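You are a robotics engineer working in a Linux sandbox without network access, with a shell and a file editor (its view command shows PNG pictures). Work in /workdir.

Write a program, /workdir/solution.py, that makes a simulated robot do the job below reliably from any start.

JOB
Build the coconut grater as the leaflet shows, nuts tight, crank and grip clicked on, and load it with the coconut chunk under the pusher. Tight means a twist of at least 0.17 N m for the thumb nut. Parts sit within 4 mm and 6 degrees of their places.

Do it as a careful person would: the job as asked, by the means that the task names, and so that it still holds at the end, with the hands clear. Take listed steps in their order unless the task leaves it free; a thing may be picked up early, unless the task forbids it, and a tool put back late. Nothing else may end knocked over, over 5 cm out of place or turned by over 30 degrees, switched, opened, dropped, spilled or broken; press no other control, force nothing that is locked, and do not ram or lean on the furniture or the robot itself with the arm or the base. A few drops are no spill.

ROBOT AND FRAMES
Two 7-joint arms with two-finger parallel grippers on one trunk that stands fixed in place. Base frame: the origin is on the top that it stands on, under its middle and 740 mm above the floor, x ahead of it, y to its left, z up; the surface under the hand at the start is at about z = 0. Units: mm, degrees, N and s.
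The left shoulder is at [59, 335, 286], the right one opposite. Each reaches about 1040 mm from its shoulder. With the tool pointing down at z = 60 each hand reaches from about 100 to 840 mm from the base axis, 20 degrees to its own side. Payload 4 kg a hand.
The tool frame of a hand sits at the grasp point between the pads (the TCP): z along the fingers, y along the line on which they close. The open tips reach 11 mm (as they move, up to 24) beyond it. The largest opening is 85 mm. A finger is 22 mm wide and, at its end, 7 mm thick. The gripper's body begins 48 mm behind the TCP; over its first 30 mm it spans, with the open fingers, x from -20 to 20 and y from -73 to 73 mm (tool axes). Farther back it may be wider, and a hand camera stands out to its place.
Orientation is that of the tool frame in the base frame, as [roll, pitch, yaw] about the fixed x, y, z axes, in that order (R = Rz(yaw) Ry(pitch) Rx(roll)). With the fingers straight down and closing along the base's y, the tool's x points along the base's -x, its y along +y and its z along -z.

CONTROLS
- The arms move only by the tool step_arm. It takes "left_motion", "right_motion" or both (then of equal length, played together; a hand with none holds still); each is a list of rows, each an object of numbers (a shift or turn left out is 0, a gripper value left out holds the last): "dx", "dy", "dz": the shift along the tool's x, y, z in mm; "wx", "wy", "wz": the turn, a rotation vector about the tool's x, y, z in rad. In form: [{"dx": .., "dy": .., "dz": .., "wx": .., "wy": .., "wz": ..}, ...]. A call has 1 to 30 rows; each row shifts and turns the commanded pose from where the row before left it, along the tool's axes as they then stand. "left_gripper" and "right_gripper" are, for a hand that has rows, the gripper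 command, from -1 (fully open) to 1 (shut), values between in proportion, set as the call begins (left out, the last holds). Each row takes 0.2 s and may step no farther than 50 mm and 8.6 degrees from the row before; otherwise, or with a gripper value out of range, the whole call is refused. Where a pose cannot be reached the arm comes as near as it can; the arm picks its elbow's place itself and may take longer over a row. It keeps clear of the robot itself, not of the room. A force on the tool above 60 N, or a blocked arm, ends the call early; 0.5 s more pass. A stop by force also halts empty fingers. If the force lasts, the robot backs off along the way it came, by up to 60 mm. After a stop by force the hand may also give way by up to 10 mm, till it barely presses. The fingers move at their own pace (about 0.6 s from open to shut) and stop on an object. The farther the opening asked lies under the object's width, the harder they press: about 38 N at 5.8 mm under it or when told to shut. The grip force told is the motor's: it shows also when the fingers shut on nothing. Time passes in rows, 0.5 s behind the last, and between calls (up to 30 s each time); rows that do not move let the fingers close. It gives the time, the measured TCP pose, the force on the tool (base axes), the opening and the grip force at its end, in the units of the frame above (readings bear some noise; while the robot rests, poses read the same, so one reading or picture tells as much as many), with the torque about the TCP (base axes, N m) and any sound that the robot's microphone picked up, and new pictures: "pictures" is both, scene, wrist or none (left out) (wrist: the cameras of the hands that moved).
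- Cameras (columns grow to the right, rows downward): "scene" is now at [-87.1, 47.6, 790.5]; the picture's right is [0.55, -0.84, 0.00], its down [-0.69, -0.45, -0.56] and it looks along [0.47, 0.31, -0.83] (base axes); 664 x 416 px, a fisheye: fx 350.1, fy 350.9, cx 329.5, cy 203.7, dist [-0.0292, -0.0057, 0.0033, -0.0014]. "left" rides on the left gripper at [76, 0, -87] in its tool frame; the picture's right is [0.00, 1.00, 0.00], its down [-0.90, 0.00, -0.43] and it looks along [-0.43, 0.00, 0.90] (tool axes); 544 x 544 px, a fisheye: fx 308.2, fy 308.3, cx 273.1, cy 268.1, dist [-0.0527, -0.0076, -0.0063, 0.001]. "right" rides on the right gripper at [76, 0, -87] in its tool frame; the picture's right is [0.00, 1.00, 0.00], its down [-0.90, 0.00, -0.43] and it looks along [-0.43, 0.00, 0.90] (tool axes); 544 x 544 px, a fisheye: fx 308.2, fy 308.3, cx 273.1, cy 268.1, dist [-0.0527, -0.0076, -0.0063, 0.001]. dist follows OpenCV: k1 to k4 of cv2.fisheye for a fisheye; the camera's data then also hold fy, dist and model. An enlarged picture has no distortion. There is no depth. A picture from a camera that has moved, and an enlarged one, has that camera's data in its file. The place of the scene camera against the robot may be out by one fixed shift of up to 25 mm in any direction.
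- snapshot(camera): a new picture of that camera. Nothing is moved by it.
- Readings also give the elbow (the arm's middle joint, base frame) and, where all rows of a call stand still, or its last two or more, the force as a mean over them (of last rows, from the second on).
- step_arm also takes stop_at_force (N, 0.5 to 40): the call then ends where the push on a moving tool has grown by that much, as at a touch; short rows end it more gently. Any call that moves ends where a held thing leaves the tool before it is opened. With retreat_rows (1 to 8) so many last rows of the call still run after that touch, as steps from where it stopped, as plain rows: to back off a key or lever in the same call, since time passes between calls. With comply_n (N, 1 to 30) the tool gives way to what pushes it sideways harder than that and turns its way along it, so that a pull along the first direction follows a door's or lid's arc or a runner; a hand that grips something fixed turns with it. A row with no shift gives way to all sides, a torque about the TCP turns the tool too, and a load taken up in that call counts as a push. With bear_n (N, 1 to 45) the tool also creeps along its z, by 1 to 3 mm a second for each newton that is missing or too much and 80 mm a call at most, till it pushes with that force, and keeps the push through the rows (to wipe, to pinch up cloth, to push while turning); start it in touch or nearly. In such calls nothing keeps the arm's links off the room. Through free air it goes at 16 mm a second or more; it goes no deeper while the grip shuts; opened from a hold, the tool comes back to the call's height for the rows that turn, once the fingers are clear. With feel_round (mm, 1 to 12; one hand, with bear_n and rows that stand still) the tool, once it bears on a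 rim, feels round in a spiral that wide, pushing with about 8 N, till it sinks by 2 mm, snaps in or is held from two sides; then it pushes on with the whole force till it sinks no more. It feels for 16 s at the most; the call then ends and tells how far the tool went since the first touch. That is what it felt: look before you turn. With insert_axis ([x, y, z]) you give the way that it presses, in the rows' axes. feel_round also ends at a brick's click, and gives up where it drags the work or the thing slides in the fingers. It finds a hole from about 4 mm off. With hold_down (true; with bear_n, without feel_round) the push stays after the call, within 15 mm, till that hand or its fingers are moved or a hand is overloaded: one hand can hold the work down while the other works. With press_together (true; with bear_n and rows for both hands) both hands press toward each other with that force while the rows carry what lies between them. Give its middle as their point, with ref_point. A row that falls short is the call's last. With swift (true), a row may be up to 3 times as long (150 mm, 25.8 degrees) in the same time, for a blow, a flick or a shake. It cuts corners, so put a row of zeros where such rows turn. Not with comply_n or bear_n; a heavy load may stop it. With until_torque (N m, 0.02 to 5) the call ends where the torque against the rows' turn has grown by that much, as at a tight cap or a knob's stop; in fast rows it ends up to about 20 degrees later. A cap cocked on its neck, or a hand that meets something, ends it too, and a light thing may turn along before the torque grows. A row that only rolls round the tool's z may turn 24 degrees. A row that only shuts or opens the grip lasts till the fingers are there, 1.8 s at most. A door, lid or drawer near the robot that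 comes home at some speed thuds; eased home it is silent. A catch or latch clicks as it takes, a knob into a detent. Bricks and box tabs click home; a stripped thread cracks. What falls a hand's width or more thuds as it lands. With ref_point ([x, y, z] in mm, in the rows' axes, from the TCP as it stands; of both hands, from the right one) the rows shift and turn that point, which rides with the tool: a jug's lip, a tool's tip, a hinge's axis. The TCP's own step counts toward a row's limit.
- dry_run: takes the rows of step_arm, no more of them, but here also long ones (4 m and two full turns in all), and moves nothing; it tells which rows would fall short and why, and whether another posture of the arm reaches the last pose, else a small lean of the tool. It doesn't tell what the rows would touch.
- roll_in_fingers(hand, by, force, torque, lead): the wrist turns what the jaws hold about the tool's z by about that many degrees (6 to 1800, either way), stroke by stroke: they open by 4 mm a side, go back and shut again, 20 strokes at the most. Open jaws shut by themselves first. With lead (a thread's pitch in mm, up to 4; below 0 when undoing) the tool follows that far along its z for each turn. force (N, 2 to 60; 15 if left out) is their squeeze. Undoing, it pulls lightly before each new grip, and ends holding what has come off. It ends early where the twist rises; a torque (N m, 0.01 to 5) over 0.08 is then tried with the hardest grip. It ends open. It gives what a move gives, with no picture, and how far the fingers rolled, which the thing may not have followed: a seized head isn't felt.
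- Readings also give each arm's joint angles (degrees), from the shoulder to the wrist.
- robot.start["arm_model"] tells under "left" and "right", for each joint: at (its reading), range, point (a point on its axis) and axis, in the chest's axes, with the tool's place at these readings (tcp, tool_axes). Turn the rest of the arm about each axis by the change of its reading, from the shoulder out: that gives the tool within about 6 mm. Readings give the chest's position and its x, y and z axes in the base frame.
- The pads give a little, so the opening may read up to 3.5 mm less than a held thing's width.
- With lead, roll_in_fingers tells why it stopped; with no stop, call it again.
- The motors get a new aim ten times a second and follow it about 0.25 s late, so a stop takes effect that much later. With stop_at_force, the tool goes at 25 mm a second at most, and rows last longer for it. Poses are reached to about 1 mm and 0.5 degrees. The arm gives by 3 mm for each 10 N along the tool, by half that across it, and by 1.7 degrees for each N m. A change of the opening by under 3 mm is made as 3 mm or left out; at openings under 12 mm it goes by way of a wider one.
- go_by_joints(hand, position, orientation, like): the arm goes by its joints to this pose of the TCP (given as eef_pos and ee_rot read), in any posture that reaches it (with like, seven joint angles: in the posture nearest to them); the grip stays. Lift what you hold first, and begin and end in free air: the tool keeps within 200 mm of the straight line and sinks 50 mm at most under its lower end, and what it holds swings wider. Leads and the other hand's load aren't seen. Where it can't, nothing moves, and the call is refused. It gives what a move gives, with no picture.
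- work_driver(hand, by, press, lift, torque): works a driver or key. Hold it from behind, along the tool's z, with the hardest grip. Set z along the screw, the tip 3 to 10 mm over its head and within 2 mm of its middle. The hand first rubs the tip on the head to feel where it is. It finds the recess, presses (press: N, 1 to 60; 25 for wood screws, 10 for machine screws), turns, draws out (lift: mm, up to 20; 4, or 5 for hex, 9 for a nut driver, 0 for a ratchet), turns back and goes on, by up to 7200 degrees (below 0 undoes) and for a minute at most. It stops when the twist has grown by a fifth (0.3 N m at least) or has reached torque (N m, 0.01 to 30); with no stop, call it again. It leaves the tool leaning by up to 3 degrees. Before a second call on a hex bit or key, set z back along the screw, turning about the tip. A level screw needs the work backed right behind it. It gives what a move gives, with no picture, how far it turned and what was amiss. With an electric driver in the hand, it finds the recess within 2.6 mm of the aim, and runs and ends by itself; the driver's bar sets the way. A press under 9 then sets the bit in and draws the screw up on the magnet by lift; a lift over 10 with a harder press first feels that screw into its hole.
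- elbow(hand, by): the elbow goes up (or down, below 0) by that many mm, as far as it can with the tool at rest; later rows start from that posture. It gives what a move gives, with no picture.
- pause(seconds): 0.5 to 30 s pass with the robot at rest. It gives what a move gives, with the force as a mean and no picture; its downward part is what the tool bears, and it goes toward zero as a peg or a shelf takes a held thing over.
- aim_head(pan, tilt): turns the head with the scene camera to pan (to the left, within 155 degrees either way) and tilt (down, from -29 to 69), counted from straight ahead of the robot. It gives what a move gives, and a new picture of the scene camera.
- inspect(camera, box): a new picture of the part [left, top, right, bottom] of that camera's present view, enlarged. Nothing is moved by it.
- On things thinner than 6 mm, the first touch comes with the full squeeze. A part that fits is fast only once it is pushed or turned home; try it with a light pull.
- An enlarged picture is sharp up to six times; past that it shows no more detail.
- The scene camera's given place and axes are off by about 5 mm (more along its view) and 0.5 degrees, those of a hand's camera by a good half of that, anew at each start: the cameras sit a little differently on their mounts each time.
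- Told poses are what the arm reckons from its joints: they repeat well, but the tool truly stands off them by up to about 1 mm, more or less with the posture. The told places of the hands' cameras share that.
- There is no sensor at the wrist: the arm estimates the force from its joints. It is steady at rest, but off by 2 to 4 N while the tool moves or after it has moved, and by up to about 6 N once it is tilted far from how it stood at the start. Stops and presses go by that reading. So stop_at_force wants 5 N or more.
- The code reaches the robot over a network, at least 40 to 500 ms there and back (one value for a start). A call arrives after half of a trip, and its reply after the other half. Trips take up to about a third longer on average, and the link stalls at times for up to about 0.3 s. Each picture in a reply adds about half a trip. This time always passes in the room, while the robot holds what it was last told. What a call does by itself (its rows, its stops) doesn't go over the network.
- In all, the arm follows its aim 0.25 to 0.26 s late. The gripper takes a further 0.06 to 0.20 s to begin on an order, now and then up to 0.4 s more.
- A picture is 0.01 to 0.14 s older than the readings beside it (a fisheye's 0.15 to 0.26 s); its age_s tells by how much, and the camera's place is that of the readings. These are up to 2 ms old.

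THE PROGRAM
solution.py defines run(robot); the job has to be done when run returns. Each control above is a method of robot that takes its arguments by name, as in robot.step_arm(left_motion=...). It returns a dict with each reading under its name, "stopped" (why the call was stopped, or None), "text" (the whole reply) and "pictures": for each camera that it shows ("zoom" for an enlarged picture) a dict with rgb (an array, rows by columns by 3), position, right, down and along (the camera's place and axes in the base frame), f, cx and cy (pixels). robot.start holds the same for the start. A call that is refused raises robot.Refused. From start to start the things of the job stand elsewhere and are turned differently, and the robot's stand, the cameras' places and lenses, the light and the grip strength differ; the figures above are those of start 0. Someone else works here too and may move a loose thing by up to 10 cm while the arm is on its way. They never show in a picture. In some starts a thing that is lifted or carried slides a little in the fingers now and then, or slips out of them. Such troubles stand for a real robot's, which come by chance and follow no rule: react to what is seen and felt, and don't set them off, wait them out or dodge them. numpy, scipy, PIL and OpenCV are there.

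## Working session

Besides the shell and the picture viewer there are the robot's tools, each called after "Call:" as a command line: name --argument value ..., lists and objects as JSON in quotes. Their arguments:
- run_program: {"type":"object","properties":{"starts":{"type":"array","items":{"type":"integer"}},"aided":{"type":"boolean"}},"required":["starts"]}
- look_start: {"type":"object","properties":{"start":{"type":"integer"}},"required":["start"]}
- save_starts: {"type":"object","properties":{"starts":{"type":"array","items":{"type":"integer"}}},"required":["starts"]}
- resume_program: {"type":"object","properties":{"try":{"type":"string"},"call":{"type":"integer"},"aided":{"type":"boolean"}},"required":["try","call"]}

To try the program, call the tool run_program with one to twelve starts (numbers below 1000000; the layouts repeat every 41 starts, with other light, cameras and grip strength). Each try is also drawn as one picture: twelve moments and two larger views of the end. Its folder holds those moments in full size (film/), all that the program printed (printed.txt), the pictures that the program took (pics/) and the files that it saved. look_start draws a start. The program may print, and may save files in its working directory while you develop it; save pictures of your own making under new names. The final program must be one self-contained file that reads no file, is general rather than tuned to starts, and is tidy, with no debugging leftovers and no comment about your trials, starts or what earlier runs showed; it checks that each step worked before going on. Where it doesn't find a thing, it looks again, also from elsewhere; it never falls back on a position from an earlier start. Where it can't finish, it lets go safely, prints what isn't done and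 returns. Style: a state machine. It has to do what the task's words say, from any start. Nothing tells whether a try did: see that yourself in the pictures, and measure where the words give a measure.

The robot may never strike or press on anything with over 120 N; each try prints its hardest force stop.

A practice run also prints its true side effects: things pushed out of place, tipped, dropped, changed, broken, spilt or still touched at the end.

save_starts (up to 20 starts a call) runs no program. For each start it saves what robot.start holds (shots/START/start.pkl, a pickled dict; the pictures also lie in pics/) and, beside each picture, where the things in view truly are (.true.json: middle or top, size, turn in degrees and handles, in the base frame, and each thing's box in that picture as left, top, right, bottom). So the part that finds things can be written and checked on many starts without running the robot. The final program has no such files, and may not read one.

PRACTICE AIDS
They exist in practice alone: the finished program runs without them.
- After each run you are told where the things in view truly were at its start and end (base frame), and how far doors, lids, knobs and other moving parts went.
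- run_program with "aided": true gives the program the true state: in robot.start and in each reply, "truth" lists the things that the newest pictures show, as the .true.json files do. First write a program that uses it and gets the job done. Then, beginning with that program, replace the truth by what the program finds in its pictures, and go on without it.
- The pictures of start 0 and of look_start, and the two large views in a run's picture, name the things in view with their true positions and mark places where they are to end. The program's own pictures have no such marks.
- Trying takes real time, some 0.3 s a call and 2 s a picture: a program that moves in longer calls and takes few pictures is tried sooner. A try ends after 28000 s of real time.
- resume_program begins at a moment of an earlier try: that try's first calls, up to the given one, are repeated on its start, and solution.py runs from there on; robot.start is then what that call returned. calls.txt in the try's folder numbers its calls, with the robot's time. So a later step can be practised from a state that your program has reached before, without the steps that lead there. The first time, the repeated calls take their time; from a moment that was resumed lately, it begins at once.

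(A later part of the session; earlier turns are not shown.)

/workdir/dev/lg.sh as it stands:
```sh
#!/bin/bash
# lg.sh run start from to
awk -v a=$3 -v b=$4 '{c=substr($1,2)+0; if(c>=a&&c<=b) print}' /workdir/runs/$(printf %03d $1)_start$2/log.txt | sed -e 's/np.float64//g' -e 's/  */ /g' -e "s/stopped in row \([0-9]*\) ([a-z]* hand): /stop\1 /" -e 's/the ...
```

Call:
run_program --starts '[27,28,25,3,5,10,11,13,15,22,8,17]' --aided true

```text
start 27: the program ran to its end; ended at 743 s after 397 calls; force stops 0; side effects: none; picture: runs/050_start27/film.png
truly, at the start (base frame, mm): green grater base middle [370.0, 300.0, 23.0], turned -88.0 degrees; white catch bowl middle [417.0, 489.0, 21.0], turned 132.0 degrees; square post middle [478.0, 386.0, 51.0], turned -175.0 degrees; lock pin middle [39.0, 131.0, 9.0], turned 171.0 degrees; drum cradle middle [211.0, 291.0, 35.0], turned 120.0 degrees; grater drum middle [410.0, 141.0, 46.0], turned -23.0 degrees; feed hood middle [206.0, 525.0, 39.0], turned 143.0 degrees; coconut chunk middle [224.0, 140.0, 12.0], turned -2.0 degrees; wooden pusher middle [487.0, 280.0, 35.0], turned 174.0 degrees; thumb nut middle [81.0, 231.0, 12.0], turned -131.0 degrees; thumb nut middle [458.0, 31.0, 12.0], turned 81.0 degrees; grater crank middle [273.0, 44.0, 11.0], turned -47.0 degrees; crank grip middle [303.0, 162.0, 11.0], turned 142.0 degrees; rusty cone middle [400.0, -70.0, 26.0], turned -90.0 degrees; brass top nut middle [330.0, -70.0, 11.0], turned -90.0 degrees; pimento mill middle [350.0, -180.0, 81.0], turned -90.0 degrees
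truly, at the end (base frame, mm): green grater base middle [370.0, 300.0, 23.0], turned -88.0 degrees; white catch bowl middle [369.0, 332.0, 37.0], turned 164.0 degrees; square post middle [371.0, 261.0, 67.0], turned -88.0 degrees; lock pin middle [363.0, 261.0, 32.0], turned -88.0 degrees; drum cradle middle [191.0, 143.0, 28.0], turned 72.0 degrees; grater drum middle [368.0, 67.0, 46.0], turned -93.0 degrees; feed hood middle [206.0, 525.0, 39.0], turned 143.0 degrees; coconut chunk middle [225.0, 102.0, 12.0], turned -26.0 degrees; wooden pusher middle [487.0, 280.0, 35.0], turned 174.0 degrees; thumb nut middle [81.0, 231.0, 12.0], turned -131.0 degrees; thumb nut middle [458.0, 31.0, 12.0], turned 81.0 degrees; grater crank middle [273.0, 44.0, 11.0], turned -47.0 degrees; crank grip middle [303.0, 162.0, 11.0], turned 142.0 degrees
[124] carry: test drop
[245] lift: test drop
[396] Not done: drum cradle, grater drum, feed hood, thumb nut, thumb nut, crank, crank grip, coconut chunk, pusher
drops 2

start 28: the program ran to its end; ended at 901 s after 459 calls; force stops 0; side effects: none; picture: runs/050_start28/film.png
truly, at the start (base frame, mm): green grater base middle [395.0, 123.0, 23.0], turned -84.0 degrees; white catch bowl middle [406.0, 416.0, 21.0], turned 68.0 degrees; square post middle [503.0, 11.0, 51.0], turned -68.0 degrees; lock pin middle [312.0, -53.0, 9.0], turned 161.0 degrees; drum cradle middle [453.0, 293.0, 35.0], turned -87.0 degrees; grater drum middle [231.0, 53.0, 46.0], turned 160.0 degrees; feed hood middle [188.0, 403.0, 39.0], turned 96.0 degrees; coconut chunk middle [542.0, 154.0, 12.0], turned 98.0 degrees; wooden pusher middle [249.0, -15.0, 35.0], turned -97.0 degrees; thumb nut middle [358.0, -150.0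, 12.0], turned -145.0 degrees; thumb nut middle [298.0, -125.0, 12.0], turned 45.0 degrees; grater crank middle [199.0, -120.0, 11.0], turned -172.0 degrees; crank grip middle [457.0, -68.0, 11.0], turned 53.0 degrees; rusty cone middle [450.0, -220.0, 26.0], turned -90.0 degrees; brass top nut middle [380.0, -220.0, 11.0], turned -90.0 degrees; pimento mill middle [400.0, -330.0, 81.0], turned -90.0 degrees
truly, at the end (base frame, mm): green grater base middle [395.0, 123.0, 23.0], turned -84.0 degrees; white catch bowl middle [392.0, 157.0, 37.0], turned 104.0 degrees; square post middle [399.0, 84.0, 67.0], turned -85.0 degrees; lock pin middle [390.0, 82.0, 32.0], turned -84.0 degrees; drum cradle middle [400.0, 84.0, 136.0], turned -85.0 degrees; grater drum middle [401.0, 73.0, 151.0], turned 5.0 degrees; feed hood middle [212.0, 303.0, 26.0], turned -75.0 degrees; coconut chunk middle [542.0, 154.0, 12.0], turned 98.0 degrees; wooden pusher middle [249.0, -15.0, 35.0], turned -97.0 degrees; thumb nut middle [358.0, -150.0, 12.0], turned -145.0 degrees; thumb nut middle [298.0, -125.0, 12.0], turned 45.0 degrees; grater crank middle [199.0, -120.0, 11.0], turned -172.0 degrees; crank grip middle [556.0, -125.0, 11.0], turned 119.0 degrees
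[197] carry: test drop
[210] grasp: the grater drum or something beside it met the fingers
[275] lift: test drop
[297] grasp: the feed hood is not where it was
[317] study: what was taken for the feed hood is something else
[458] Not done: feed hood, thumb nut, thumb nut, crank, crank grip, coconut chunk, pusher
drops 2

start 25: the program ran to its end; ended at 801 s after 467 calls; force stops 0; side effects: none; picture: runs/050_start25/film.png
truly, at the start (base frame, mm): green grater base middle [461.0, 293.0, 23.0], turned 91.0 degrees; white catch bowl middle [449.0, 547.0, 21.0], turned 85.0 degrees; square post middle [409.0, 444.0, 51.0], turned 119.0 degrees; lock pin middle [273.0, 463.0, 9.0], turned -76.0 degrees; drum cradle middle [344.0, 331.0, 35.0], turned -180.0 degrees; grater drum middle [238.0, 255.0, 46.0], turned -29.0 degrees; feed hood middle [278.0, 563.0, 39.0], turned -109.0 degrees; coconut chunk middle [259.0, 330.0, 12.0], turned 10.0 degrees; wooden pusher middle [391.0, 121.0, 35.0], turned 37.0 degrees; thumb nut middle [185.0, 413.0, 12.0], turned -56.0 degrees; thumb nut middle [348.0, 448.0, 12.0], turned -138.0 degrees; grater crank middle [241.0, 126.0, 11.0], turned 59.0 degrees; crank grip middle [86.0, 130.0, 11.0], turned 2.0 degrees; brass top nut middle [380.0, -70.0, 11.0], turned -90.0 degrees; rusty cone middle [450.0, -70.0, 26.0], turned -90.0 degrees; pimento mill middle [400.0, -180.0, 81.0], turned -90.0 degrees
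truly, at the end (base frame, mm): 
[134] grasp: the thumb nut is not where it was
[157] carry: test drop
[179] carry: test drop
[203] study: what was taken for the feed hood is something else
[246] study: what was taken for the feed hood is something else
[289] study: what was taken for the feed hood is something else
[333] study: what was taken for the feed hood is something else
[377] study: what was taken for the feed hood is something else
[422] study: what was taken for the feed hood is something else
[465] study: what was taken for the feed hood is something else
[466] DEV LIMIT searches
[466] Not done: lock pin, drum cradle, grater drum, feed hood, thumb nut, thumb nut, crank, crank grip, coconut chunk, pusher
drops 2

start 3: the program ran to its end; ended at 589 s after 255 calls; force stops 0; side effects: none; picture: runs/050_start3/film.png
truly, at the start (base frame, mm): green grater base middle [420.0, 145.0, 23.0], turned -90.0 degrees; white catch bowl middle [493.0, 361.0, 21.0], turned -124.0 degrees; square post middle [298.0, 88.0, 51.0], turned -118.0 degrees; lock pin middle [106.0, 143.0, 9.0], turned -3.0 degrees; drum cradle middle [311.0, 272.0, 35.0], turned -175.0 degrees; grater drum middle [534.0, 248.0, 46.0], turned 112.0 degrees; feed hood middle [189.0, 371.0, 39.0], turned 55.0 degrees; coconut chunk middle [512.0, 83.0, 12.0], turned 102.0 degrees; wooden pusher middle [107.0, 62.0, 35.0], turned 68.0 degrees; thumb nut middle [292.0, 33.0, 12.0], turned 71.0 degrees; thumb nut middle [393.0, -141.0, 12.0], turned 166.0 degrees; grater crank middle [516.0, -9.0, 11.0], turned 177.0 degrees; crank grip middle [271.0, 160.0, 11.0], turned 88.0 degrees; coconut grater leaflet middle [684.0, 180.0, 133.0], turned -90.0 degrees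; rusty cone middle [450.0, -220.0, 26.0], turned -90.0 degrees; brass top nut middle [380.0, -220.0, 11.0], turned -90.0 degrees
truly, at the end (base frame, mm): green grater base middle [420.0, 145.0, 23.0], turned -90.0 degrees; white catch bowl middle [427.0, 183.0, 40.0], turned -89.0 degrees; square post middle [298.0, 88.0, 51.0], turned -118.0 degrees; lock pin middle [106.0, 143.0, 9.0], turned -3.0 degrees; drum cradle middle [311.0, 272.0, 35.0], turned -175.0 degrees; grater drum middle [534.0, 248.0, 46.0], turned 112.0 degrees; feed hood middle [189.0, 371.0, 39.0], turned 55.0 degrees; coconut chunk middle [512.0, 83.0, 12.0], turned 102.0 degrees; wooden pusher middle [107.0, 62.0, 35.0], turned 68.0 degrees; thumb nut middle [292.0, 33.0, 12.0], turned 71.0 degrees; thumb nut middle [393.0, -141.0, 12.0], turned 166.0 degrees; grater crank middle [516.0, -9.0, 11.0], turned 177.0 degrees; crank grip middle [271.0, 160.0, 11.0], turned 88.0 degrees
[94] insert: test drop
[254] Not done: catch bowl, post, lock pin, drum cradle, grater drum, feed hood, thumb nut, thumb nut, crank, crank grip, coconut chunk, pusher
drops 1

start 5: the program ran to its end; ended at 801 s after 398 calls; force stops 0; side effects: none; picture: runs/050_start5/film.png
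truly, at the start (base frame, mm): green grater base middle [420.0, 195.0, 23.0], turned -90.0 degrees; white catch bowl middle [487.0, 361.0, 21.0], turned 21.0 degrees; square post middle [405.0, 502.0, 51.0], turned -56.0 degrees; lock pin middle [301.0, 124.0, 9.0], turned -173.0 degrees; drum cradle middle [190.0, 253.0, 35.0], turned -67.0 degrees; grater drum middle [516.0, -3.0, 46.0], turned 48.0 degrees; feed hood middle [291.0, 453.0, 39.0], turned 58.0 degrees; coconut chunk middle [202.0, -18.0, 12.0], turned 89.0 degrees; wooden pusher middle [307.0, -49.0, 35.0], turned -53.0 degrees; thumb nut middle [140.0, 14.0, 12.0], turned 165.0 degrees; thumb nut middle [394.0, 36.0, 12.0], turned -42.0 degrees; grater crank middle [279.0, 26.0, 11.0], turned -156.0 degrees; crank grip middle [524.0, 218.0, 11.0], turned -145.0 degrees; brass top nut middle [380.0, -170.0, 11.0], turned -90.0 degrees; rusty cone middle [450.0, -170.0, 26.0], turned -90.0 degrees; scrap tin middle [260.0, -205.0, 11.0], turned -90.0 degrees
truly, at the end (base frame, mm): green grater base middle [420.0, 195.0, 23.0], turned -90.0 degrees; white catch bowl middle [421.0, 228.0, 37.0], turned 48.0 degrees; square post middle [420.0, 155.0, 67.0], turned -90.0 degrees; lock pin middle [411.0, 155.0, 32.0], turned -143.0 degrees; drum cradle middle [421.0, 155.0, 136.0], turned -90.0 degrees; grater drum middle [421.0, 144.0, 151.0], turned 180.0 degrees; feed hood middle [211.0, 343.0, 26.0], turned -137.0 degrees; coconut chunk middle [202.0, -18.0, 12.0], turned 89.0 degrees; wooden pusher middle [307.0, -49.0, 35.0], turned -53.0 degrees; thumb nut middle [140.0, 14.0, 12.0], turned 165.0 degrees; thumb nut middle [394.0, 36.0, 12.0], turned -42.0 degrees; grater crank middle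 [279.0, 26.0, 11.0], turned -156.0 degrees; crank grip middle [524.0, 218.0, 11.0], turned -145.0 degrees
[152] carry: test drop
[200] insert: the drum cradle stopped 14 mm short of its seat
[254] lift: test drop
[265] study: what was taken for the feed hood is something else
[397] Not done: feed hood, thumb nut, thumb nut, crank, crank grip, coconut chunk, pusher
drops 2

start 10: the program ran to its end; ended at 742 s after 254 calls; force stops 0; side effects: none; picture: runs/050_start10/film.png
truly, at the start (base frame, mm): green grater base middle [426.0, 280.0, 23.0], turned -79.0 degrees; white catch bowl middle [485.0, 497.0, 21.0], turned -174.0 degrees; square post middle [465.0, 94.0, 51.0], turned -87.0 degrees; lock pin middle [405.0, 53.0, 9.0], turned -11.0 degrees; drum cradle middle [380.0, 497.0, 35.0], turned -12.0 degrees; grater drum middle [137.0, 175.0, 46.0], turned -163.0 degrees; feed hood middle [185.0, 485.0, 39.0], turned 124.0 degrees; coconut chunk middle [367.0, 142.0, 12.0], turned -164.0 degrees; wooden pusher middle [239.0, 57.0, 35.0], turned 124.0 degrees; thumb nut middle [278.0, 130.0, 12.0], turned -86.0 degrees; thumb nut middle [473.0, 38.0, 12.0], turned -58.0 degrees; grater crank middle [240.0, 241.0, 11.0], turned -45.0 degrees; crank grip middle [323.0, 65.0, 11.0], turned -130.0 degrees; brass top nut middle [380.0, -120.0, 11.0], turned -90.0 degrees; rusty cone middle [450.0, -120.0, 26.0], turned -90.0 degrees; scrap tin middle [260.0, -155.0, 11.0], turned -90.0 degrees
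truly, at the end (base frame, mm): green grater base middle [426.0, 280.0, 23.0], turned -79.0 degrees; white catch bowl middle [419.0, 312.0, 37.0], turned -43.0 degrees; square post middle [401.0, 141.0, 14.0], turned -107.0 degrees; lock pin middle [405.0, 53.0, 9.0], turned -11.0 degrees; drum cradle middle [380.0, 497.0, 35.0], turned -12.0 degrees; grater drum middle [137.0, 175.0, 46.0], turned -163.0 degrees; feed hood middle [185.0, 485.0, 39.0], turned 124.0 degrees; coconut chunk middle [350.0, 108.0, 12.0], turned -174.0 degrees; wooden pusher middle [239.0, 57.0, 35.0], turned 124.0 degrees; thumb nut middle [278.0, 130.0, 12.0], turned -86.0 degrees; thumb nut middle [473.0, 38.0, 12.0], turned -58.0 degrees; grater crank middle [240.0, 241.0, 11.0], turned -45.0 degrees; crank grip middle [323.0, 65.0, 11.0], turned -130.0 degrees
[110] carry: test drop
[253] Not done: post, lock pin, drum cradle, grater drum, feed hood, thumb nut, thumb nut, crank, crank grip, coconut chunk, pusher
drops 1

start 11: the program ran to its end; ended at 1018 s after 470 calls; force stops 0; side effects: none; picture: runs/050_start11/film.png
truly, at the start (base frame, mm): green grater base middle [370.0, 295.0, 23.0], turned -90.0 degrees; white catch bowl middle [428.0, 513.0, 21.0], turned 169.0 degrees; square post middle [228.0, 320.0, 51.0], turned -179.0 degrees; lock pin middle [481.0, 369.0, 9.0], turned 151.0 degrees; drum cradle middle [216.0, 407.0, 35.0], turned -82.0 degrees; grater drum middle [134.0, 57.0, 46.0], turned 88.0 degrees; feed hood middle [253.0, 537.0, 39.0], turned 97.0 degrees; coconut chunk middle [161.0, 235.0, 12.0], turned 76.0 degrees; wooden pusher middle [242.0, 90.0, 35.0], turned 59.0 degrees; thumb nut middle [483.0, 297.0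, 12.0], turned 128.0 degrees; thumb nut middle [214.0, 24.0, 12.0], turned 3.0 degrees; grater crank middle [442.0, 92.0, 11.0], turned 176.0 degrees; crank grip middle [492.0, 160.0, 11.0], turned 149.0 degrees; rusty cone middle [400.0, -70.0, 26.0], turned -90.0 degrees; brass top nut middle [330.0, -70.0, 11.0], turned -90.0 degrees; pimento mill middle [350.0, -180.0, 81.0], turned -90.0 degrees
truly, at the end (base frame, mm): green grater base middle [370.0, 295.0, 23.0], turned -90.0 degrees; white catch bowl middle [370.0, 329.0, 37.0], turned -42.0 degrees; square post middle [370.0, 256.0, 67.0], turned -90.0 degrees; lock pin middle [361.0, 255.0, 32.0], turned -90.0 degrees; drum cradle middle [370.0, 255.0, 136.0], turned -90.0 degrees; grater drum middle [131.0, 191.0, 25.0], turned 149.0 degrees; feed hood middle [253.0, 537.0, 39.0], turned 97.0 degrees; coconut chunk middle [160.0, 243.0, 12.0], turned 76.0 degrees; wooden pusher middle [232.0, 76.0, 35.0], turned 89.0 degrees; thumb nut middle [483.0, 297.0, 12.0], turned 128.0 degrees; thumb nut middle [214.0, 24.0, 12.0], turned 3.0 degrees; grater crank middle [442.0, 92.0, 11.0], turned 176.0 degrees; crank grip middle [492.0, 160.0, 11.0], turned 149.0 degrees
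[181] insert: the lock pin stopped 48 mm short of its seat
[223] approach: there is no way to the drum cradle
[224] approach: there is no way to the drum cradle
[246] approach: there is no way to the drum cradle
[247] approach: there is no way to the drum cradle
[248] approach: there is no way to the drum cradle
[317] carry: test drop
[469] Not done: grater drum, feed hood, thumb nut, thumb nut, crank, crank grip, coconut chunk, pusher
drops 1

start 13: the program ran to its end; ended at 1280 s after 505 calls; force stops 0; side effects: none; picture: runs/050_start13/film.png
truly, at the start (base frame, mm): green grater base middle [446.0, 331.0, 23.0], turned -91.0 degrees; white catch bowl middle [415.0, 515.0, 21.0], turned -169.0 degrees; square post middle [526.0, 466.0, 51.0], turned 96.0 degrees; lock pin middle [361.0, 27.0, 9.0], turned -163.0 degrees; drum cradle middle [125.0, 470.0, 35.0], turned 28.0 degrees; grater drum middle [502.0, 116.0, 46.0], turned -81.0 degrees; feed hood middle [188.0, 277.0, 39.0], turned 137.0 degrees; coconut chunk middle [420.0, 177.0, 12.0], turned 54.0 degrees; wooden pusher middle [219.0, 93.0, 35.0], turned 175.0 degrees; thumb nut middle [145.0, 104.0, 12.0], turned -134.0 degrees; thumb nut middle [477.0, 195.0, 12.0], turned -132.0 degrees; grater crank middle [467.0, 10.0, 11.0], turned 69.0 degrees; crank grip middle [546.0, 232.0, 11.0], turned -78.0 degrees; coconut grater leaflet middle [684.0, 330.0, 133.0], turned -90.0 degrees; rusty cone middle [450.0, -70.0, 26.0], turned -90.0 degrees; brass top nut middle [380.0, -70.0, 11.0], turned -90.0 degrees
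truly, at the end (base frame, mm): green grater base middle [446.0, 331.0, 23.0], turned -91.0 degrees; white catch bowl middle [446.0, 363.0, 37.0], turned -168.0 degrees; square post middle [491.0, 430.0, 44.0], turned 104.0 degrees; lock pin middle [361.0, 27.0, 9.0], turned -163.0 degrees; drum cradle middle [125.0, 470.0, 35.0], turned 28.0 degrees; grater drum middle [352.0, 557.0, 46.0], turned 166.0 degrees; feed hood middle [188.0, 277.0, 39.0], turned 137.0 degrees; coconut chunk middle [153.0, 19.0, 12.0], turned 90.0 degrees; wooden pusher middle [219.0, 93.0, 35.0], turned 175.0 degrees; thumb nut middle [145.0, 104.0, 12.0], turned -134.0 degrees; thumb nut middle [316.0, 144.0, 12.0], turned -163.0 degrees; grater crank middle [467.0, 10.0, 11.0], turned 69.0 degrees; crank grip middle [283.0, 451.0, 11.0], turned 10.0 degrees
[104] lift: test drop
[195] study: what was taken for the post is something else
[262] study: what was taken for the post is something else
[419] grasp: the coconut chunk is not where it was
[452] grasp: the grater drum is not between the fingers
[504] Not done: post, lock pin, drum cradle, grater drum, feed hood, thumb nut, thumb nut, crank, crank grip, coconut chunk, pusher
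drops 1

start 15: the program ran to its end; ended at 665 s after 285 calls; force stops 0; side effects: none; picture: runs/050_start15/film.png
truly, at the start (base frame, mm): green grater base middle [405.0, 133.0, 23.0], turned -86.0 degrees; white catch bowl middle [462.0, 335.0, 21.0], turned -58.0 degrees; square post middle [288.0, 136.0, 51.0], turned -49.0 degrees; lock pin middle [177.0, 186.0, 9.0], turned 132.0 degrees; drum cradle middle [314.0, 320.0, 35.0], turned -93.0 degrees; grater drum middle [434.0, -35.0, 46.0], turned 68.0 degrees; feed hood middle [197.0, 429.0, 39.0], turned 118.0 degrees; coconut chunk middle [244.0, 216.0, 12.0], turned -85.0 degrees; wooden pusher middle [249.0, -51.0, 35.0], turned 8.0 degrees; thumb nut middle [124.0, -48.0, 12.0], turned -126.0 degrees; thumb nut middle [420.0, -145.0, 12.0], turned -175.0 degrees; grater crank middle [107.0, 188.0, 11.0], turned -94.0 degrees; crank grip middle [301.0, 8.0, 11.0], turned -89.0 degrees; rusty cone middle [450.0, -220.0, 26.0], turned -90.0 degrees; brass top nut middle [380.0, -220.0, 11.0], turned -90.0 degrees; scrap tin middle [260.0, -255.0, 11.0], turned -90.0 degrees
truly, at the end (base frame, mm): green grater base middle [405.0, 133.0, 23.0], turned -86.0 degrees; white catch bowl middle [404.0, 167.0, 37.0], turned 64.0 degrees; square post middle [408.0, 94.0, 67.0], turned -87.0 degrees; lock pin middle [399.0, 93.0, 32.0], turned -85.0 degrees; drum cradle middle [409.0, 94.0, 136.0], turned -87.0 degrees; grater drum middle [410.0, 82.0, 151.0], turned -177.0 degrees; feed hood middle [122.0, 437.0, 39.0], turned 116.0 degrees; coconut chunk middle [244.0, 216.0, 12.0], turned -85.0 degrees; wooden pusher middle [249.0, -51.0, 35.0], turned 8.0 degrees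; thumb nut middle [124.0, -48.0, 12.0], turned -126.0 degrees; thumb nut middle [420.0, -145.0, 12.0], turned -175.0 degrees; grater crank middle [107.0, 188.0, 11.0], turned -94.0 degrees; crank grip middle [172.0, 54.0, 11.0], turned -56.0 degrees
[174] insert: test drop
[215] grasp: the feed hood is not where it was
[284] Not done: feed hood, thumb nut, thumb nut, crank, crank grip, coconut chunk, pusher
drops 1

start 22: the program ran to its end; ended at 1241 s after 565 calls; force stops 0; side effects: grater nut0 was dropped, not set down; grater hood was dropped, not set down; grater drum was dropped, not set down; picture: runs/050_start22/film.png
truly, at the start (base frame, mm): green grater base middle [438.0, 191.0, 23.0], turned -105.0 degrees; white catch bowl middle [453.0, 472.0, 21.0], turned 97.0 degrees; square post middle [471.0, 383.0, 51.0], turned 94.0 degrees; lock pin middle [75.0, 101.0, 9.0], turned 34.0 degrees; drum cradle middle [240.0, 286.0, 35.0], turned -88.0 degrees; grater drum middle [354.0, 0.0, 46.0], turned -135.0 degrees; feed hood middle [284.0, 428.0, 39.0], turned 94.0 degrees; coconut chunk middle [524.0, 385.0, 12.0], turned -177.0 degrees; wooden pusher middle [416.0, -78.0, 35.0], turned 90.0 degrees; thumb nut middle [323.0, 169.0, 12.0], turned 108.0 degrees; thumb nut middle [428.0, -8.0, 12.0], turned 4.0 degrees; grater crank middle [252.0, 178.0, 11.0], turned 93.0 degrees; crank grip middle [176.0, 175.0, 11.0], turned 32.0 degrees; rusty cone middle [450.0, -170.0, 26.0], turned -90.0 degrees; brass top nut middle [380.0, -170.0, 11.0], turned -90.0 degrees; scrap tin middle [260.0, -205.0, 11.0], turned -90.0 degrees
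truly, at the end (base frame, mm): 
[144] carry: test drop
[238] align: test drop
[308] lift: test drop
[380] grasp: the feed hood is not where it was
[396] grasp: the feed hood is not where it was
[416] grasp: the feed hood is not where it was
[433] grasp: the feed hood is not where it was
[452] grasp: the feed hood is not where it was
[537] grasp: the feed hood is not where it was
[562] grasp: the feed hood is not where it was
[564] DEV LIMIT searches
[564] Not done: feed hood, thumb nut, thumb nut, crank, crank grip, coconut chunk, pusher
drops 3

start 8: the program ran to its end; ended at 1743 s after 902 calls; force stops 0; side effects: none; picture: runs/050_start8/film.png
truly, at the start (base frame, mm): green grater base middle [420.0, 145.0, 23.0], turned -90.0 degrees; white catch bowl middle [469.0, 405.0, 21.0], turned -120.0 degrees; square post middle [462.0, -20.0, 51.0], turned -162.0 degrees; lock pin middle [533.0, 126.0, 9.0], turned 145.0 degrees; drum cradle middle [107.0, 108.0, 35.0], turned -31.0 degrees; grater drum middle [258.0, 169.0, 46.0], turned 100.0 degrees; feed hood middle [264.0, 398.0, 39.0], turned -48.0 degrees; coconut chunk middle [248.0, -90.0, 12.0], turned -131.0 degrees; wooden pusher middle [342.0, -12.0, 35.0], turned -44.0 degrees; thumb nut middle [129.0, -20.0, 12.0], turned -110.0 degrees; thumb nut middle [304.0, 260.0, 12.0], turned -108.0 degrees; grater crank middle [448.0, -96.0, 11.0], turned -21.0 degrees; crank grip middle [181.0, -87.0, 11.0], turned 120.0 degrees; rusty cone middle [450.0, -220.0, 26.0], turned -90.0 degrees; brass top nut middle [380.0, -220.0, 11.0], turned -90.0 degrees; coconut grater leaflet middle [677.0, 160.0, 133.0], turned -90.0 degrees
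truly, at the end (base frame, mm): green grater base middle [420.0, 145.0, 23.0], turned -90.0 degrees; white catch bowl middle [422.0, 179.0, 37.0], turned -92.0 degrees; square post middle [420.0, 105.0, 67.0], turned -90.0 degrees; lock pin middle [411.0, 105.0, 32.0], turned -90.0 degrees; drum cradle middle [420.0, 106.0, 136.0], turned -90.0 degrees; grater drum middle [420.0, 94.0, 151.0], turned 180.0 degrees; feed hood middle [420.0, 105.0, 190.0], turned -90.0 degrees; coconut chunk middle [424.0, 103.0, 187.0], turned -92.0 degrees; wooden pusher middle [418.0, 104.0, 234.0], turned 0.0 degrees; thumb nut middle [364.0, 106.0, 171.0], turned 123.0 degrees; thumb nut middle [476.0, 106.0, 171.0], turned 171.0 degrees; grater crank middle [420.0, 46.0, 117.0], turned 5.0 degrees; crank grip middle [420.0, 30.0, 82.0], turned 180.0 degrees
[121] carry: test drop
[172] insert: test drop
[206] insert: the lock pin stopped 41 mm short of its seat
[217] insert: the lock pin stopped 41 mm short of its seat
[228] insert: the lock pin stopped 42 mm short of its seat
[318] carry: test drop
[388] lift: test drop
[578] carry: test drop
[771] grasp: the crank grip is not where it was
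[792] carry: test drop
[863] grasp: the pusher is not where it was
[901] The grater is built and loaded.
drops 6

start 17: the program ran to its end; ended at 596 s after 292 calls; force stops 0; side effects: none; picture: runs/050_start17/film.png
truly, at the start (base frame, mm): green grater base middle [416.0, 209.0, 23.0], turned -93.0 degrees; white catch bowl middle [412.0, 404.0, 21.0], turned -114.0 degrees; square post middle [276.0, 252.0, 51.0], turned -48.0 degrees; lock pin middle [158.0, 86.0, 9.0], turned 180.0 degrees; drum cradle middle [171.0, 290.0, 35.0], turned -161.0 degrees; grater drum middle [477.0, -35.0, 46.0], turned 49.0 degrees; feed hood middle [228.0, 450.0, 39.0], turned -38.0 degrees; coconut chunk middle [434.0, 65.0, 12.0], turned -28.0 degrees; wooden pusher middle [315.0, 30.0, 35.0], turned -159.0 degrees; thumb nut middle [274.0, 200.0, 12.0], turned -143.0 degrees; thumb nut middle [180.0, -10.0, 12.0], turned 64.0 degrees; grater crank middle [371.0, -95.0, 11.0], turned 131.0 degrees; crank grip middle [286.0, 99.0, 11.0], turned -164.0 degrees; brass top nut middle [380.0, -170.0, 11.0], turned -90.0 degrees; rusty cone middle [450.0, -170.0, 26.0], turned -90.0 degrees; scrap tin middle [260.0, -205.0, 11.0], turned -90.0 degrees
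truly, at the end (base frame, mm): green grater base middle [416.0, 209.0, 23.0], turned -93.0 degrees; white catch bowl middle [59.0, -165.0, 33.0], turned 26.0 degrees; square post middle [276.0, 252.0, 51.0], turned -48.0 degrees; lock pin middle [158.0, 86.0, 9.0], turned 180.0 degrees; drum cradle middle [171.0, 290.0, 35.0], turned -161.0 degrees; grater drum middle [477.0, -35.0, 46.0], turned 49.0 degrees; feed hood middle [228.0, 450.0, 39.0], turned -38.0 degrees; coconut chunk middle [434.0, 65.0, 12.0], turned -28.0 degrees; wooden pusher middle [315.0, 30.0, 35.0], turned -159.0 degrees; thumb nut middle [274.0, 200.0, 12.0], turned -143.0 degrees; thumb nut middle [180.0, -10.0, 12.0], turned 64.0 degrees; grater crank middle [371.0, -95.0, 11.0], turned 131.0 degrees; crank grip middle [286.0, 99.0, 11.0], turned -164.0 degrees
[96] lift: test drop
[291] Not done: catch bowl, post, lock pin, drum cradle, grater drum, feed hood, thumb nut, thumb nut, crank, crank grip, coconut chunk, pusher
drops 1
```

```bash
cd /workdir; for s in 15:212:290 10:108:260; do IFS=: read a b c <<< "$s"; echo "== $a"; dev/lg.sh 50 $a $b $c 150 | grep -v " go \| step \| lag " | head -60; done
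```

```text
== 15
[213 487s] locate hood 0.93 d[ 0.8 -0.8 0.1] r[0. 0. 0.] err[ 2. -1.8 0.2] y118.0 t0 #97
[215 489s] locate hood 0.11 d[ 0. 0.3 -0. ] r[ 0. 0. -0.6] err[77. -9.5 0.2] y116.0 t0 #98
[215 489s] !! grasp: the feed hood is not where it was
[215 489s] RECOVER feed hood 
[217 494s] CHOOSE 
[217 494s] SEARCH 
[223 508s] blob [114. 440.] 882 hood 1.21 err[-1.5 0.5 -0.1] y116.0 t0 #99
[224 508s] blob [ 83. 475.] 29 none #100
[224 508s] CHOOSE 
[224 508s] STUDY 
[228 523s] locate hood 0.94 d[ 1.8 -1.6 -0.1] r[0. 0. 0.2] err[ 0.3 -1.2 -0.2] y116.0 t0 #101
[228 523s] merit 1.31
[228 523s] locate hood 0.88 d[0. 0. 0.] r[0. 0. 0.] err[ 0.3 -1.2 -0.2] y116.0 t0 #102
[228 523s] merit 1.22
[228 523s] preference 111
[228 523s] CHOOSE 
[228 523s] APPROACH crank grip 
[230 533s] GRASP crank grip left 8.6 [-0.0, 0.04, -1.0]
[232 535s] locate grip 0.97 d[-1. 0.6 -0.3] r[-0. 0. -0.1] err[-1.2 -1.2 -0.1] y-89.0 t88 #103
[234 537s] locate grip 0.98 d[-0.1 0.2 -0.2] r[-0. -0. -0.] err[-1.2 -1. -0.3] y-89.0 t88 #104
[236 541s] LIFT crank grip 
[238 546s] CARRY crank grip 
[239 546s] locate grip 0.82 d[-0.6 0.7 -0.2] r[-0.2 0.1 0.1] err[-0.7 -0.3 -1.2] y-92.0 t88 #105
[240 554s] SET_DOWN crank grip left 7.8 [-0.15, 0.21, -0.97]
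[241 554s] locate grip 0.89 d[-0.1 -0.3 -0.3] r[ 0. -0. -0.] err[-0.8 0.8 -1. ] y-55.0 t87 #106
[248 565s] locate grip 0.87 d[-0.3 0.1 -0.5] r[-0. 0. 0.2] err[-1.4 0.2 -0. ] y-56.0 t88 #107
[248 565s] CHOOSE 
[248 565s] MAP crank grip 
[282 656s] CHOOSE 
[282 656s] FINISH crank grip 
[284 664s] !! Not done: feed hood, thumb nut, thumb nut, crank, crank grip, coconut chunk, pusher
[284 664s] end; cpu 231 s
[285 664s] audit bowl[-1,1,0] y150 t0 post[-1,0,1] y-1 t0 pin[-1,-1,0] y1 t3 cradle[-1,1,0] y-1 t0 drum[-1,1,1] y-91 t90 hood ? nut ? nut ? crank ? gr
== 10
[108 335s] locate post 0.97 d[-0.3 0.2 -0.1] r[ 0.2 0.1 -0.1] err[-0.7 0.8 0.2] y-87.0 t0 #52
[109 337s] TESTDROP post CARRY [462. 128. 173.]
[110 339s] !! carry: test drop
[110 339s] RECOVER post 
[111 341s] CHOOSE 
[111 341s] SEARCH 
[115 347s] blob [418. 138.] 313 post 1.08 err[0.9 0.2 0.3] y-107.0 t90 #53
[116 347s] blob [347. 107.] 107 post 0.28 err[-30.6 -25.1 36.5] y-107.0 t90 #54
[119 354s] blob [351. 104.] 44 post 0.03 err[-26.2 -73.9 36.5] y-107.0 t90 #55
[129 383s] blob [348. 107.] 67 post 0.23 err[-34.5 -17.4 36.5] y-107.0 t90 #56
[132 390s] blob [ 398. -249.] 2200 post 0.31 err[ 8. -327.7 -0.2] y-107.0 t90 #57
[133 390s] blob [ 252. -163.] 1469 post 0.53 err[-105.4 -297.2 -0.1] y-107.0 t90 #58
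[134 390s] blob [ 451. -123.] 120 none #59
[135 390s] blob [ 380. -123.] 92 none #60
[136 390s] blob [352. 104.] 50 none #61
[146 425s] blob [ 266. -163.] 1425 post 0.51 err[-177.8 -296.7 -0.1] y-107.0 t90 #62
[147 425s] blob [ 384. -123.] 117 none #63
[153 444s] blob [ 399. -223.] 2565 post 0.48 err[ 38.1 -353. -0. ] y-107.0 t90 #64
[154 444s] blob [ 251. -153.] 1516 post 0.54 err[-106.3 -294.7 -0. ] y-107.0 t90 #65
[155 444s] blob [ 381. -358.] 269 post 0.08 err[ -43.1 -472.1 -0.1] y-107.0 t90 #66
[156 444s] blob [ 262. -303.] 181 post 0.28 err[-103.2 -423.9 -0.1] y-107.0 t90 #67
[157 444s] blob [ 380. -119.] 112 post 0.32 err[ -10.7 -294.3 36.5] y-107.0 t90 #68
[163 481s] blob [373. 557.] 47 none #69
[168 492s] blob [ 265. -152.] 1434 post 0.64 err[-141. -336.6 -0.1] y-107.0 t90 #70
[169 492s] blob [ 394. -359.] 350 post 0.13 err[ -7.5 -510.6 -0. ] y-107.0 t90 #71
[170 492s] blob [ 275. -304.] 156 post 0.19 err[-144.8 -444. 36.5] y-107.0 t90 #72
[173 506s] blob [359. 103.] 14 none #73
[179 520s] blob [ 333. -180.] 3517 post 0.50 err[ 43.3 -353.8 -0. ] y-107.0 t90 #74
[180 520s] blob [ 379. -119.] 103 post 0.26 err[ -5.4 -290.7 36.5] y-107.0 t90 #75
[181 520s] blob [351. 110.] 64 post 0.08 err[-34.2 -89.8 36.5] y-107.0 t90 #76
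[184 537s] blob [344. 109.] 21 none #77
[188 546s] blob [603. 506.] 12 none #78
[192 556s] blob [ 264. -154.] 1450 post 0.51 err[-176.2 -295.7 -0.1] y-107.0 t90 #79
[193 556s] blob [ 382. -119.] 120 none #80
[194 556s] blob [357. 114.] 66 post 0.37 err[-79.1 -74.7 36.5] y-107.0 t90 #81
[197 567s] blob [ 405. -206.] 2991 post 0.24 err[ 34.7 -358.7 36.5] y-107.0 t90 #82
[198 567s] blob [ 254. -148.] 1554 post 0.56 err[-106.8 -301.2 -0. ] y-107.0 t90 #83
[199 567s] blob [ 386. -357.] 292 post 0.39 err[ -26.5 -490.4 -0. ] y-107.0 t90 #84
[200 567s] blob [ 263. -297.] 173 post 0.31 err[-109.9 -457.6 36.5] y-107.0 t90 #85
[205 601s] blob [368. 448.] 41 none #86
[209 612s] blob [ 262. -150.] 1539 post 0.47 err[-177.4 -301.6 -0. ] y-107.0 t90 #87
[210 612s] blob [ 392. -357.] 343 post 0.37 err[ -30.2 -491.8 36.5] y-107.0 t90 #88
[211 612s] blob [ 271. -299.] 143 post 0.36 err[-137.9 -454.9 36.5] y-107.0 t90 #89
[216 634s] blob [337. 108.] 36 none #90
[217 634s] blob [354. 89.] 24 none #91
[220 639s] blob [ 397. -274.] 3751 post 0.38 err[ -21.1 -458.1 36.6] y-107.0 t90 #92
[221 639s] blob [ 250. -169.] 1709 post 0.49 err[-106.1 -286.8 0.1] y-107.0 t90 #93
[222 639s] blob [ 378. -123.] 130 none #94
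[223 639s] blob [344. 106.] 101 none #95
[226 664s] blob [349. 105.] 98 post 0.07 err[-54.5 -19.7 36.5] y-107.0 t90 #96
[232 676s] blob [ 381. -124.] 144 none #97
[236 685s] blob [ 393. -274.] 2712 post 0.35 err[ -3.3 -411.2 36.5] y-107.0 t90 #98
[237 685s] blob [ 271. -149.] 805 post 0.52 err[-139.7 -261.6 -0. ] y-107.0 t90 #99
[238 685s] blob [ 259. -314.] 223 post 0.11 err[-146.6 -468. -0. ] y-107.0 t90 #100
[239 685s] blob [ 451. -118.] 114 none #101
[240 685s] blob [ 380. -120.] 103 none #102
[244 708s] blob [167. 525.] 94 none #103
[245 708s] blob [370. 550.] 71 none #104
[250 723s] blob [ 262. -160.] 1433 post 0.50 err[-176.2 -296.6 -0. ] y-107.0 t90 #105
[251 723s] blob [ 274. -315.] 214 post 0.10 err[-105. -468. 0.] y-107.0 t90 #106
```

```bash
cd /workdir && f(){ echo "== $1"; dev/lg.sh 50 $1 $2 $3 140 | grep -v " go \| step \| lag \|none #\|RECOVER\|CHOOSE\| 0\.[0-5][0-9] err" | head -${4:-24}; }; f 27 243 400; f 28 273 460 40; f 5 252 400; f 11 315 470 14; f 25 177 215
```

```text
== 27
[244 553s] TESTDROP drum cradle LIFT [212. 290. 210.]
[245 554s] !! lift: test drop
[246 556s] SEARCH 
[251 566s] blob [186. 127.] 723 cradle 1.14 err[-0.2 -1. 0.2] y72.0 t90 #106
[394 736s] FINISH drum cradle 
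[396 743s] !! Not done: drum cradle, grater drum, feed hood, thumb nut, thumb nut, crank, crank grip, coconut chunk, pusher
[396 743s] end; cpu 241 s
[397 743s] audit bowl[1,0,0] y-108 t0 post[-1,0,0] y0 t0 pin[-1,-1,0] y0 t3 cradle ? drum ? hood ? nut ? nut ? crank ? grip ? chunk ? pusher
== 28
[274 594s] TESTDROP feed hood LIFT [189. 403. 176.]
[275 596s] !! lift: test drop
[276 597s] SEARCH 
[281 606s] blob [208. 313.] 1119 hood 0.78 err[ 0.4 -3.6 2. ] y-75.0 t99 #109
[281 606s] STUDY 
[284 619s] locate hood 0.49 d[-1. 3.5 0. ] r[-0. 0. 1.1] err[0.1 0.2 2. ] y-75.0 t99 #110
[284 619s] merit 0.68
[284 619s] locate hood 0.53 d[ 0.7 -3.4 0.1] r[-0. 0. 1.3] err[0. 0.6 2.1] y-75.0 t99 #111
[284 619s] merit 0.74
[284 619s] locate hood 0.55 d[ 0.1 -0.1 -0. ] r[ 0. -0. -0.1] err[0.1 0.5 2.1] y-75.0 t99 #112
[284 619s] merit 0.76
[284 619s] preference -84
[286 621s] locate hood 0.44 d[ 0.2 -6.3 -0.2] r[ 0. -0. -1.7] err[-0.9 -6. 1.9] y-75.0 t99 #113
[286 621s] merit 0.62
[286 621s] locate hood 0.46 d[ 0.1 0. -0. ] r[ 0. -0. -0.1] err[-0.9 -6. 1.9] y-75.0 t99 #114
[286 621s] merit 0.63
[286 621s] preference -55
[288 623s] locate hood 0.46 d[ 1.7 0.2 -0.2] r[ 0. -0. -0.8] err[ 0.2 -6. 1.7] y-75.0 t99 #115
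[288 623s] merit 0.63
[288 623s] locate hood 0.48 d[-0. 0.2 -0.1] r[ 0. -0. -0.1] err[ 0.2 -5.8 1.6] y-75.0 t99 #116
[288 623s] merit 0.67
[288 623s] preference -55
[288 623s] APPROACH feed hood 
[295 640s] GRASP feed hood right 6.9 [-0.2, 0.84, -0.5]
[297 642s] locate hood 0.43 d[-0.6 3.9 0. ] r[-0. 0. 1.4] err[ 0.5 -1.7 1.6] y-75.0 t99 #117
[297 642s] !! grasp: the feed hood is not where it was
[299 644s] SEARCH 
[306 655s] blob [211. 315.] 831 hood 0.69 err[ 0.5 -0.6 1.9] y-75.0 t99 #118
[306 655s] STUDY 
[309 666s] locate hood 0.48 d[-1.5 0.9 0.1] r[-0. 0. 0.8] err[-0.4 0.5 2. ] y-75.0 t99 #119
[309 666s] merit 0.66
[309 666s] locate hood 0.48 d[-1.8 1.8 0.1] r[-0. 0. 1.5] err[-0.4 1.5 2.1] y-75.0 t99 #120
[309 666s] merit 0.66
[309 666s] locate hood 0.47 d[-0.4 0.8 0.1] r[-0. 0. 0.7] err[-0.3 1.4 2.1] y-75.0 t99 #121
[309 666s] merit 0.66
[309 666s] preference 96
[315 683s] locate hood 0.49 d[ 0.4 -4.2 -0.2] r[ 0. -0. -1.7] err[-1.1 -4. 1.8] y-75.0 t99 #122
[315 683s] merit 0.68
[315 683s] locate hood 0.47 d[ 0.1 -0.1 -0.1] r[ 0. -0. -0.] err[-1. -4. 1.7] y-75.0 t99 #123
[315 683s] merit 0.65
== 5
[253 558s] TESTDROP feed hood LIFT [291. 452. 175.]
[254 559s] !! lift: test drop
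[255 560s] SEARCH 
[258 565s] blob [214. 346.] 1095 hood 0.73 err[-2.5 -2.2 2. ] y-137.0 t99 #108
[258 565s] STUDY 
[261 576s] locate hood 0.45 d[1.7 3. 0.1] r[0. 0. 1.] err[-0.3 0.3 2.1] y-137.0 t99 #109
[261 576s] merit 0.62
[261 576s] locate hood 0.47 d[2.7 3.4 0. ] r[0. 0. 0.3] err[0.3 1.1 2.1] y-137.0 t99 #110
[261 576s] merit 0.65
[261 576s] locate hood 0.46 d[ 0. -0. 0.] r[0. 0. 0.] err[0.4 1. 2.1] y-137.0 t99 #111
[261 576s] merit 0.64
[261 576s] preference -85
[263 582s] locate hood 0.33 d[-6.1 -0.6 -0.1] r[0. 0. 7.7] err[-1.9 -3.2 2. ] y-137.0 t99 #112
[263 582s] merit 0.45
[263 582s] locate hood 0.34 d[-5.5 0.5 -0. ] r[0. 0. 6.8] err[-1.8 -1.6 2.1] y-137.0 t99 #113
[263 582s] merit 0.47
[263 582s] preference -40
[265 583s] locate hood 0.33 d[-5.2 -1.4 -0.1] r[0. 0. 6.3] err[-1.7 -3.3 2. ] y-137.0 t99 #114
[265 583s] merit 0.46
[265 583s] locate hood 0.35 d[-4.6 0.5 -0. ] r[0. 0. 5.] err[-1.9 -0.8 2.1] y-137.0 t99 #115
[265 583s] merit 0.48
[265 583s] preference -48
[265 583s] !! study: what was taken for the feed hood is something else
[266 585s] SEARCH 
== 11
[316 730s] TESTDROP grater drum CARRY [344. 206. 233.]
[317 731s] !! carry: test drop
[318 732s] SEARCH 
[322 740s] blob [110. 177.] 654 drum 1.06 err[0.5 1.5 0. ] y149.0 t90 #128
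[324 743s] locate drum 0.41 d[0.3 0.5 0.1] r[-0.5 -0. 0.1] err[240.2 51.1 125.8] y149.0 t90 #129
[324 743s] locate drum 0.40 d[-0.3 0.6 -0.1] r[-0.3 -0. 0.1] err[239.7 51.3 131.5] y149.0 t90 #130
[324 743s] locate drum 0.32 d[ 0.2 -2.9 -1. ] r[ 3.9 0. -0.3] err[239.8 47.9 133.2] y149.0 t90 #131
[324 743s] locate drum 0.36 d[ 0.8 0.7 -0. ] r[-0.5 -0. 0.2] err[240.8 51.4 143.7] y149.0 t90 #132
[324 743s] locate drum 0.35 d[ 1.3 0.8 -0.1] r[-0.5 -0. 0.2] err[241.4 51.4 149.7] y149.0 t90 #133
[324 743s] merit 0.48
[326 746s] locate drum 0.18 d[ 0.4 -0.6 -0.6] r[2. 0. 0.5] err[240.6 50. 123.1] y149.0 t90 #134
[326 746s] locate drum 0.19 d[-0.2 -0.5 0.3] r[ 0.6 0. -1. ] err[238.8 50.1 131.1] y149.0 t90 #135
[326 746s] locate drum 0.20 d[ 1.7 1.7 -1. ] r[-0.6 0. 2.8] err[243.8 52.4 136.8] y149.0 t90 #136
[326 746s] locate drum 0.24 d[ 0.4 0.3 -0.3] r[ 1. 0. -0.3] err[240. 50.9 142.2] y149.0 t90 #137
== 25
[178 418s] TESTDROP feed hood CARRY [425. 92. 171.]
[179 420s] !! carry: test drop
[180 421s] SEARCH 
[183 424s] blob [ 425. -101.] 1912 hood 0.66 #86
[191 430s] blob [434. -70.] 1243 hood 0.81 #92
[197 430s] STUDY 
[199 437s] locate hood 0.46 d[ 3.9 1.7 -0.1] r[-0. -0. 1.5] #99
[199 437s] merit 0.64
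[199 437s] locate hood 0.47 d[ 4. 1.6 -0. ] r[-0. -0. 1.6] #100
[199 437s] merit 0.65
[199 437s] locate hood 0.45 d[-0. 0.1 -0. ] r[ 0. 0. -0.] #101
[199 437s] merit 0.63
[199 437s] preference -114
[202 442s] locate hood 0.41 d[-2.7 -1.4 -0.1] r[-0. -0. 5.5] #102
[202 442s] merit 0.57
[202 442s] locate hood 0.38 d[-4.4 -2.1 0.1] r[-0. -0. 3.] #103
[202 442s] merit 0.53
[202 442s] preference -39
[203 442s] locate hood 0.39 d[-4. -2.6 0. ] r[-0. -0. 5.7] #104
[203 442s] merit 0.54
[203 442s] locate hood 0.39 d[-2.3 -2.6 -0. ] r[-0. -0. 7.6] #105
[203 442s] merit 0.55
[203 442s] preference -40
[203 442s] !! study: what was taken for the feed hood is something else
```

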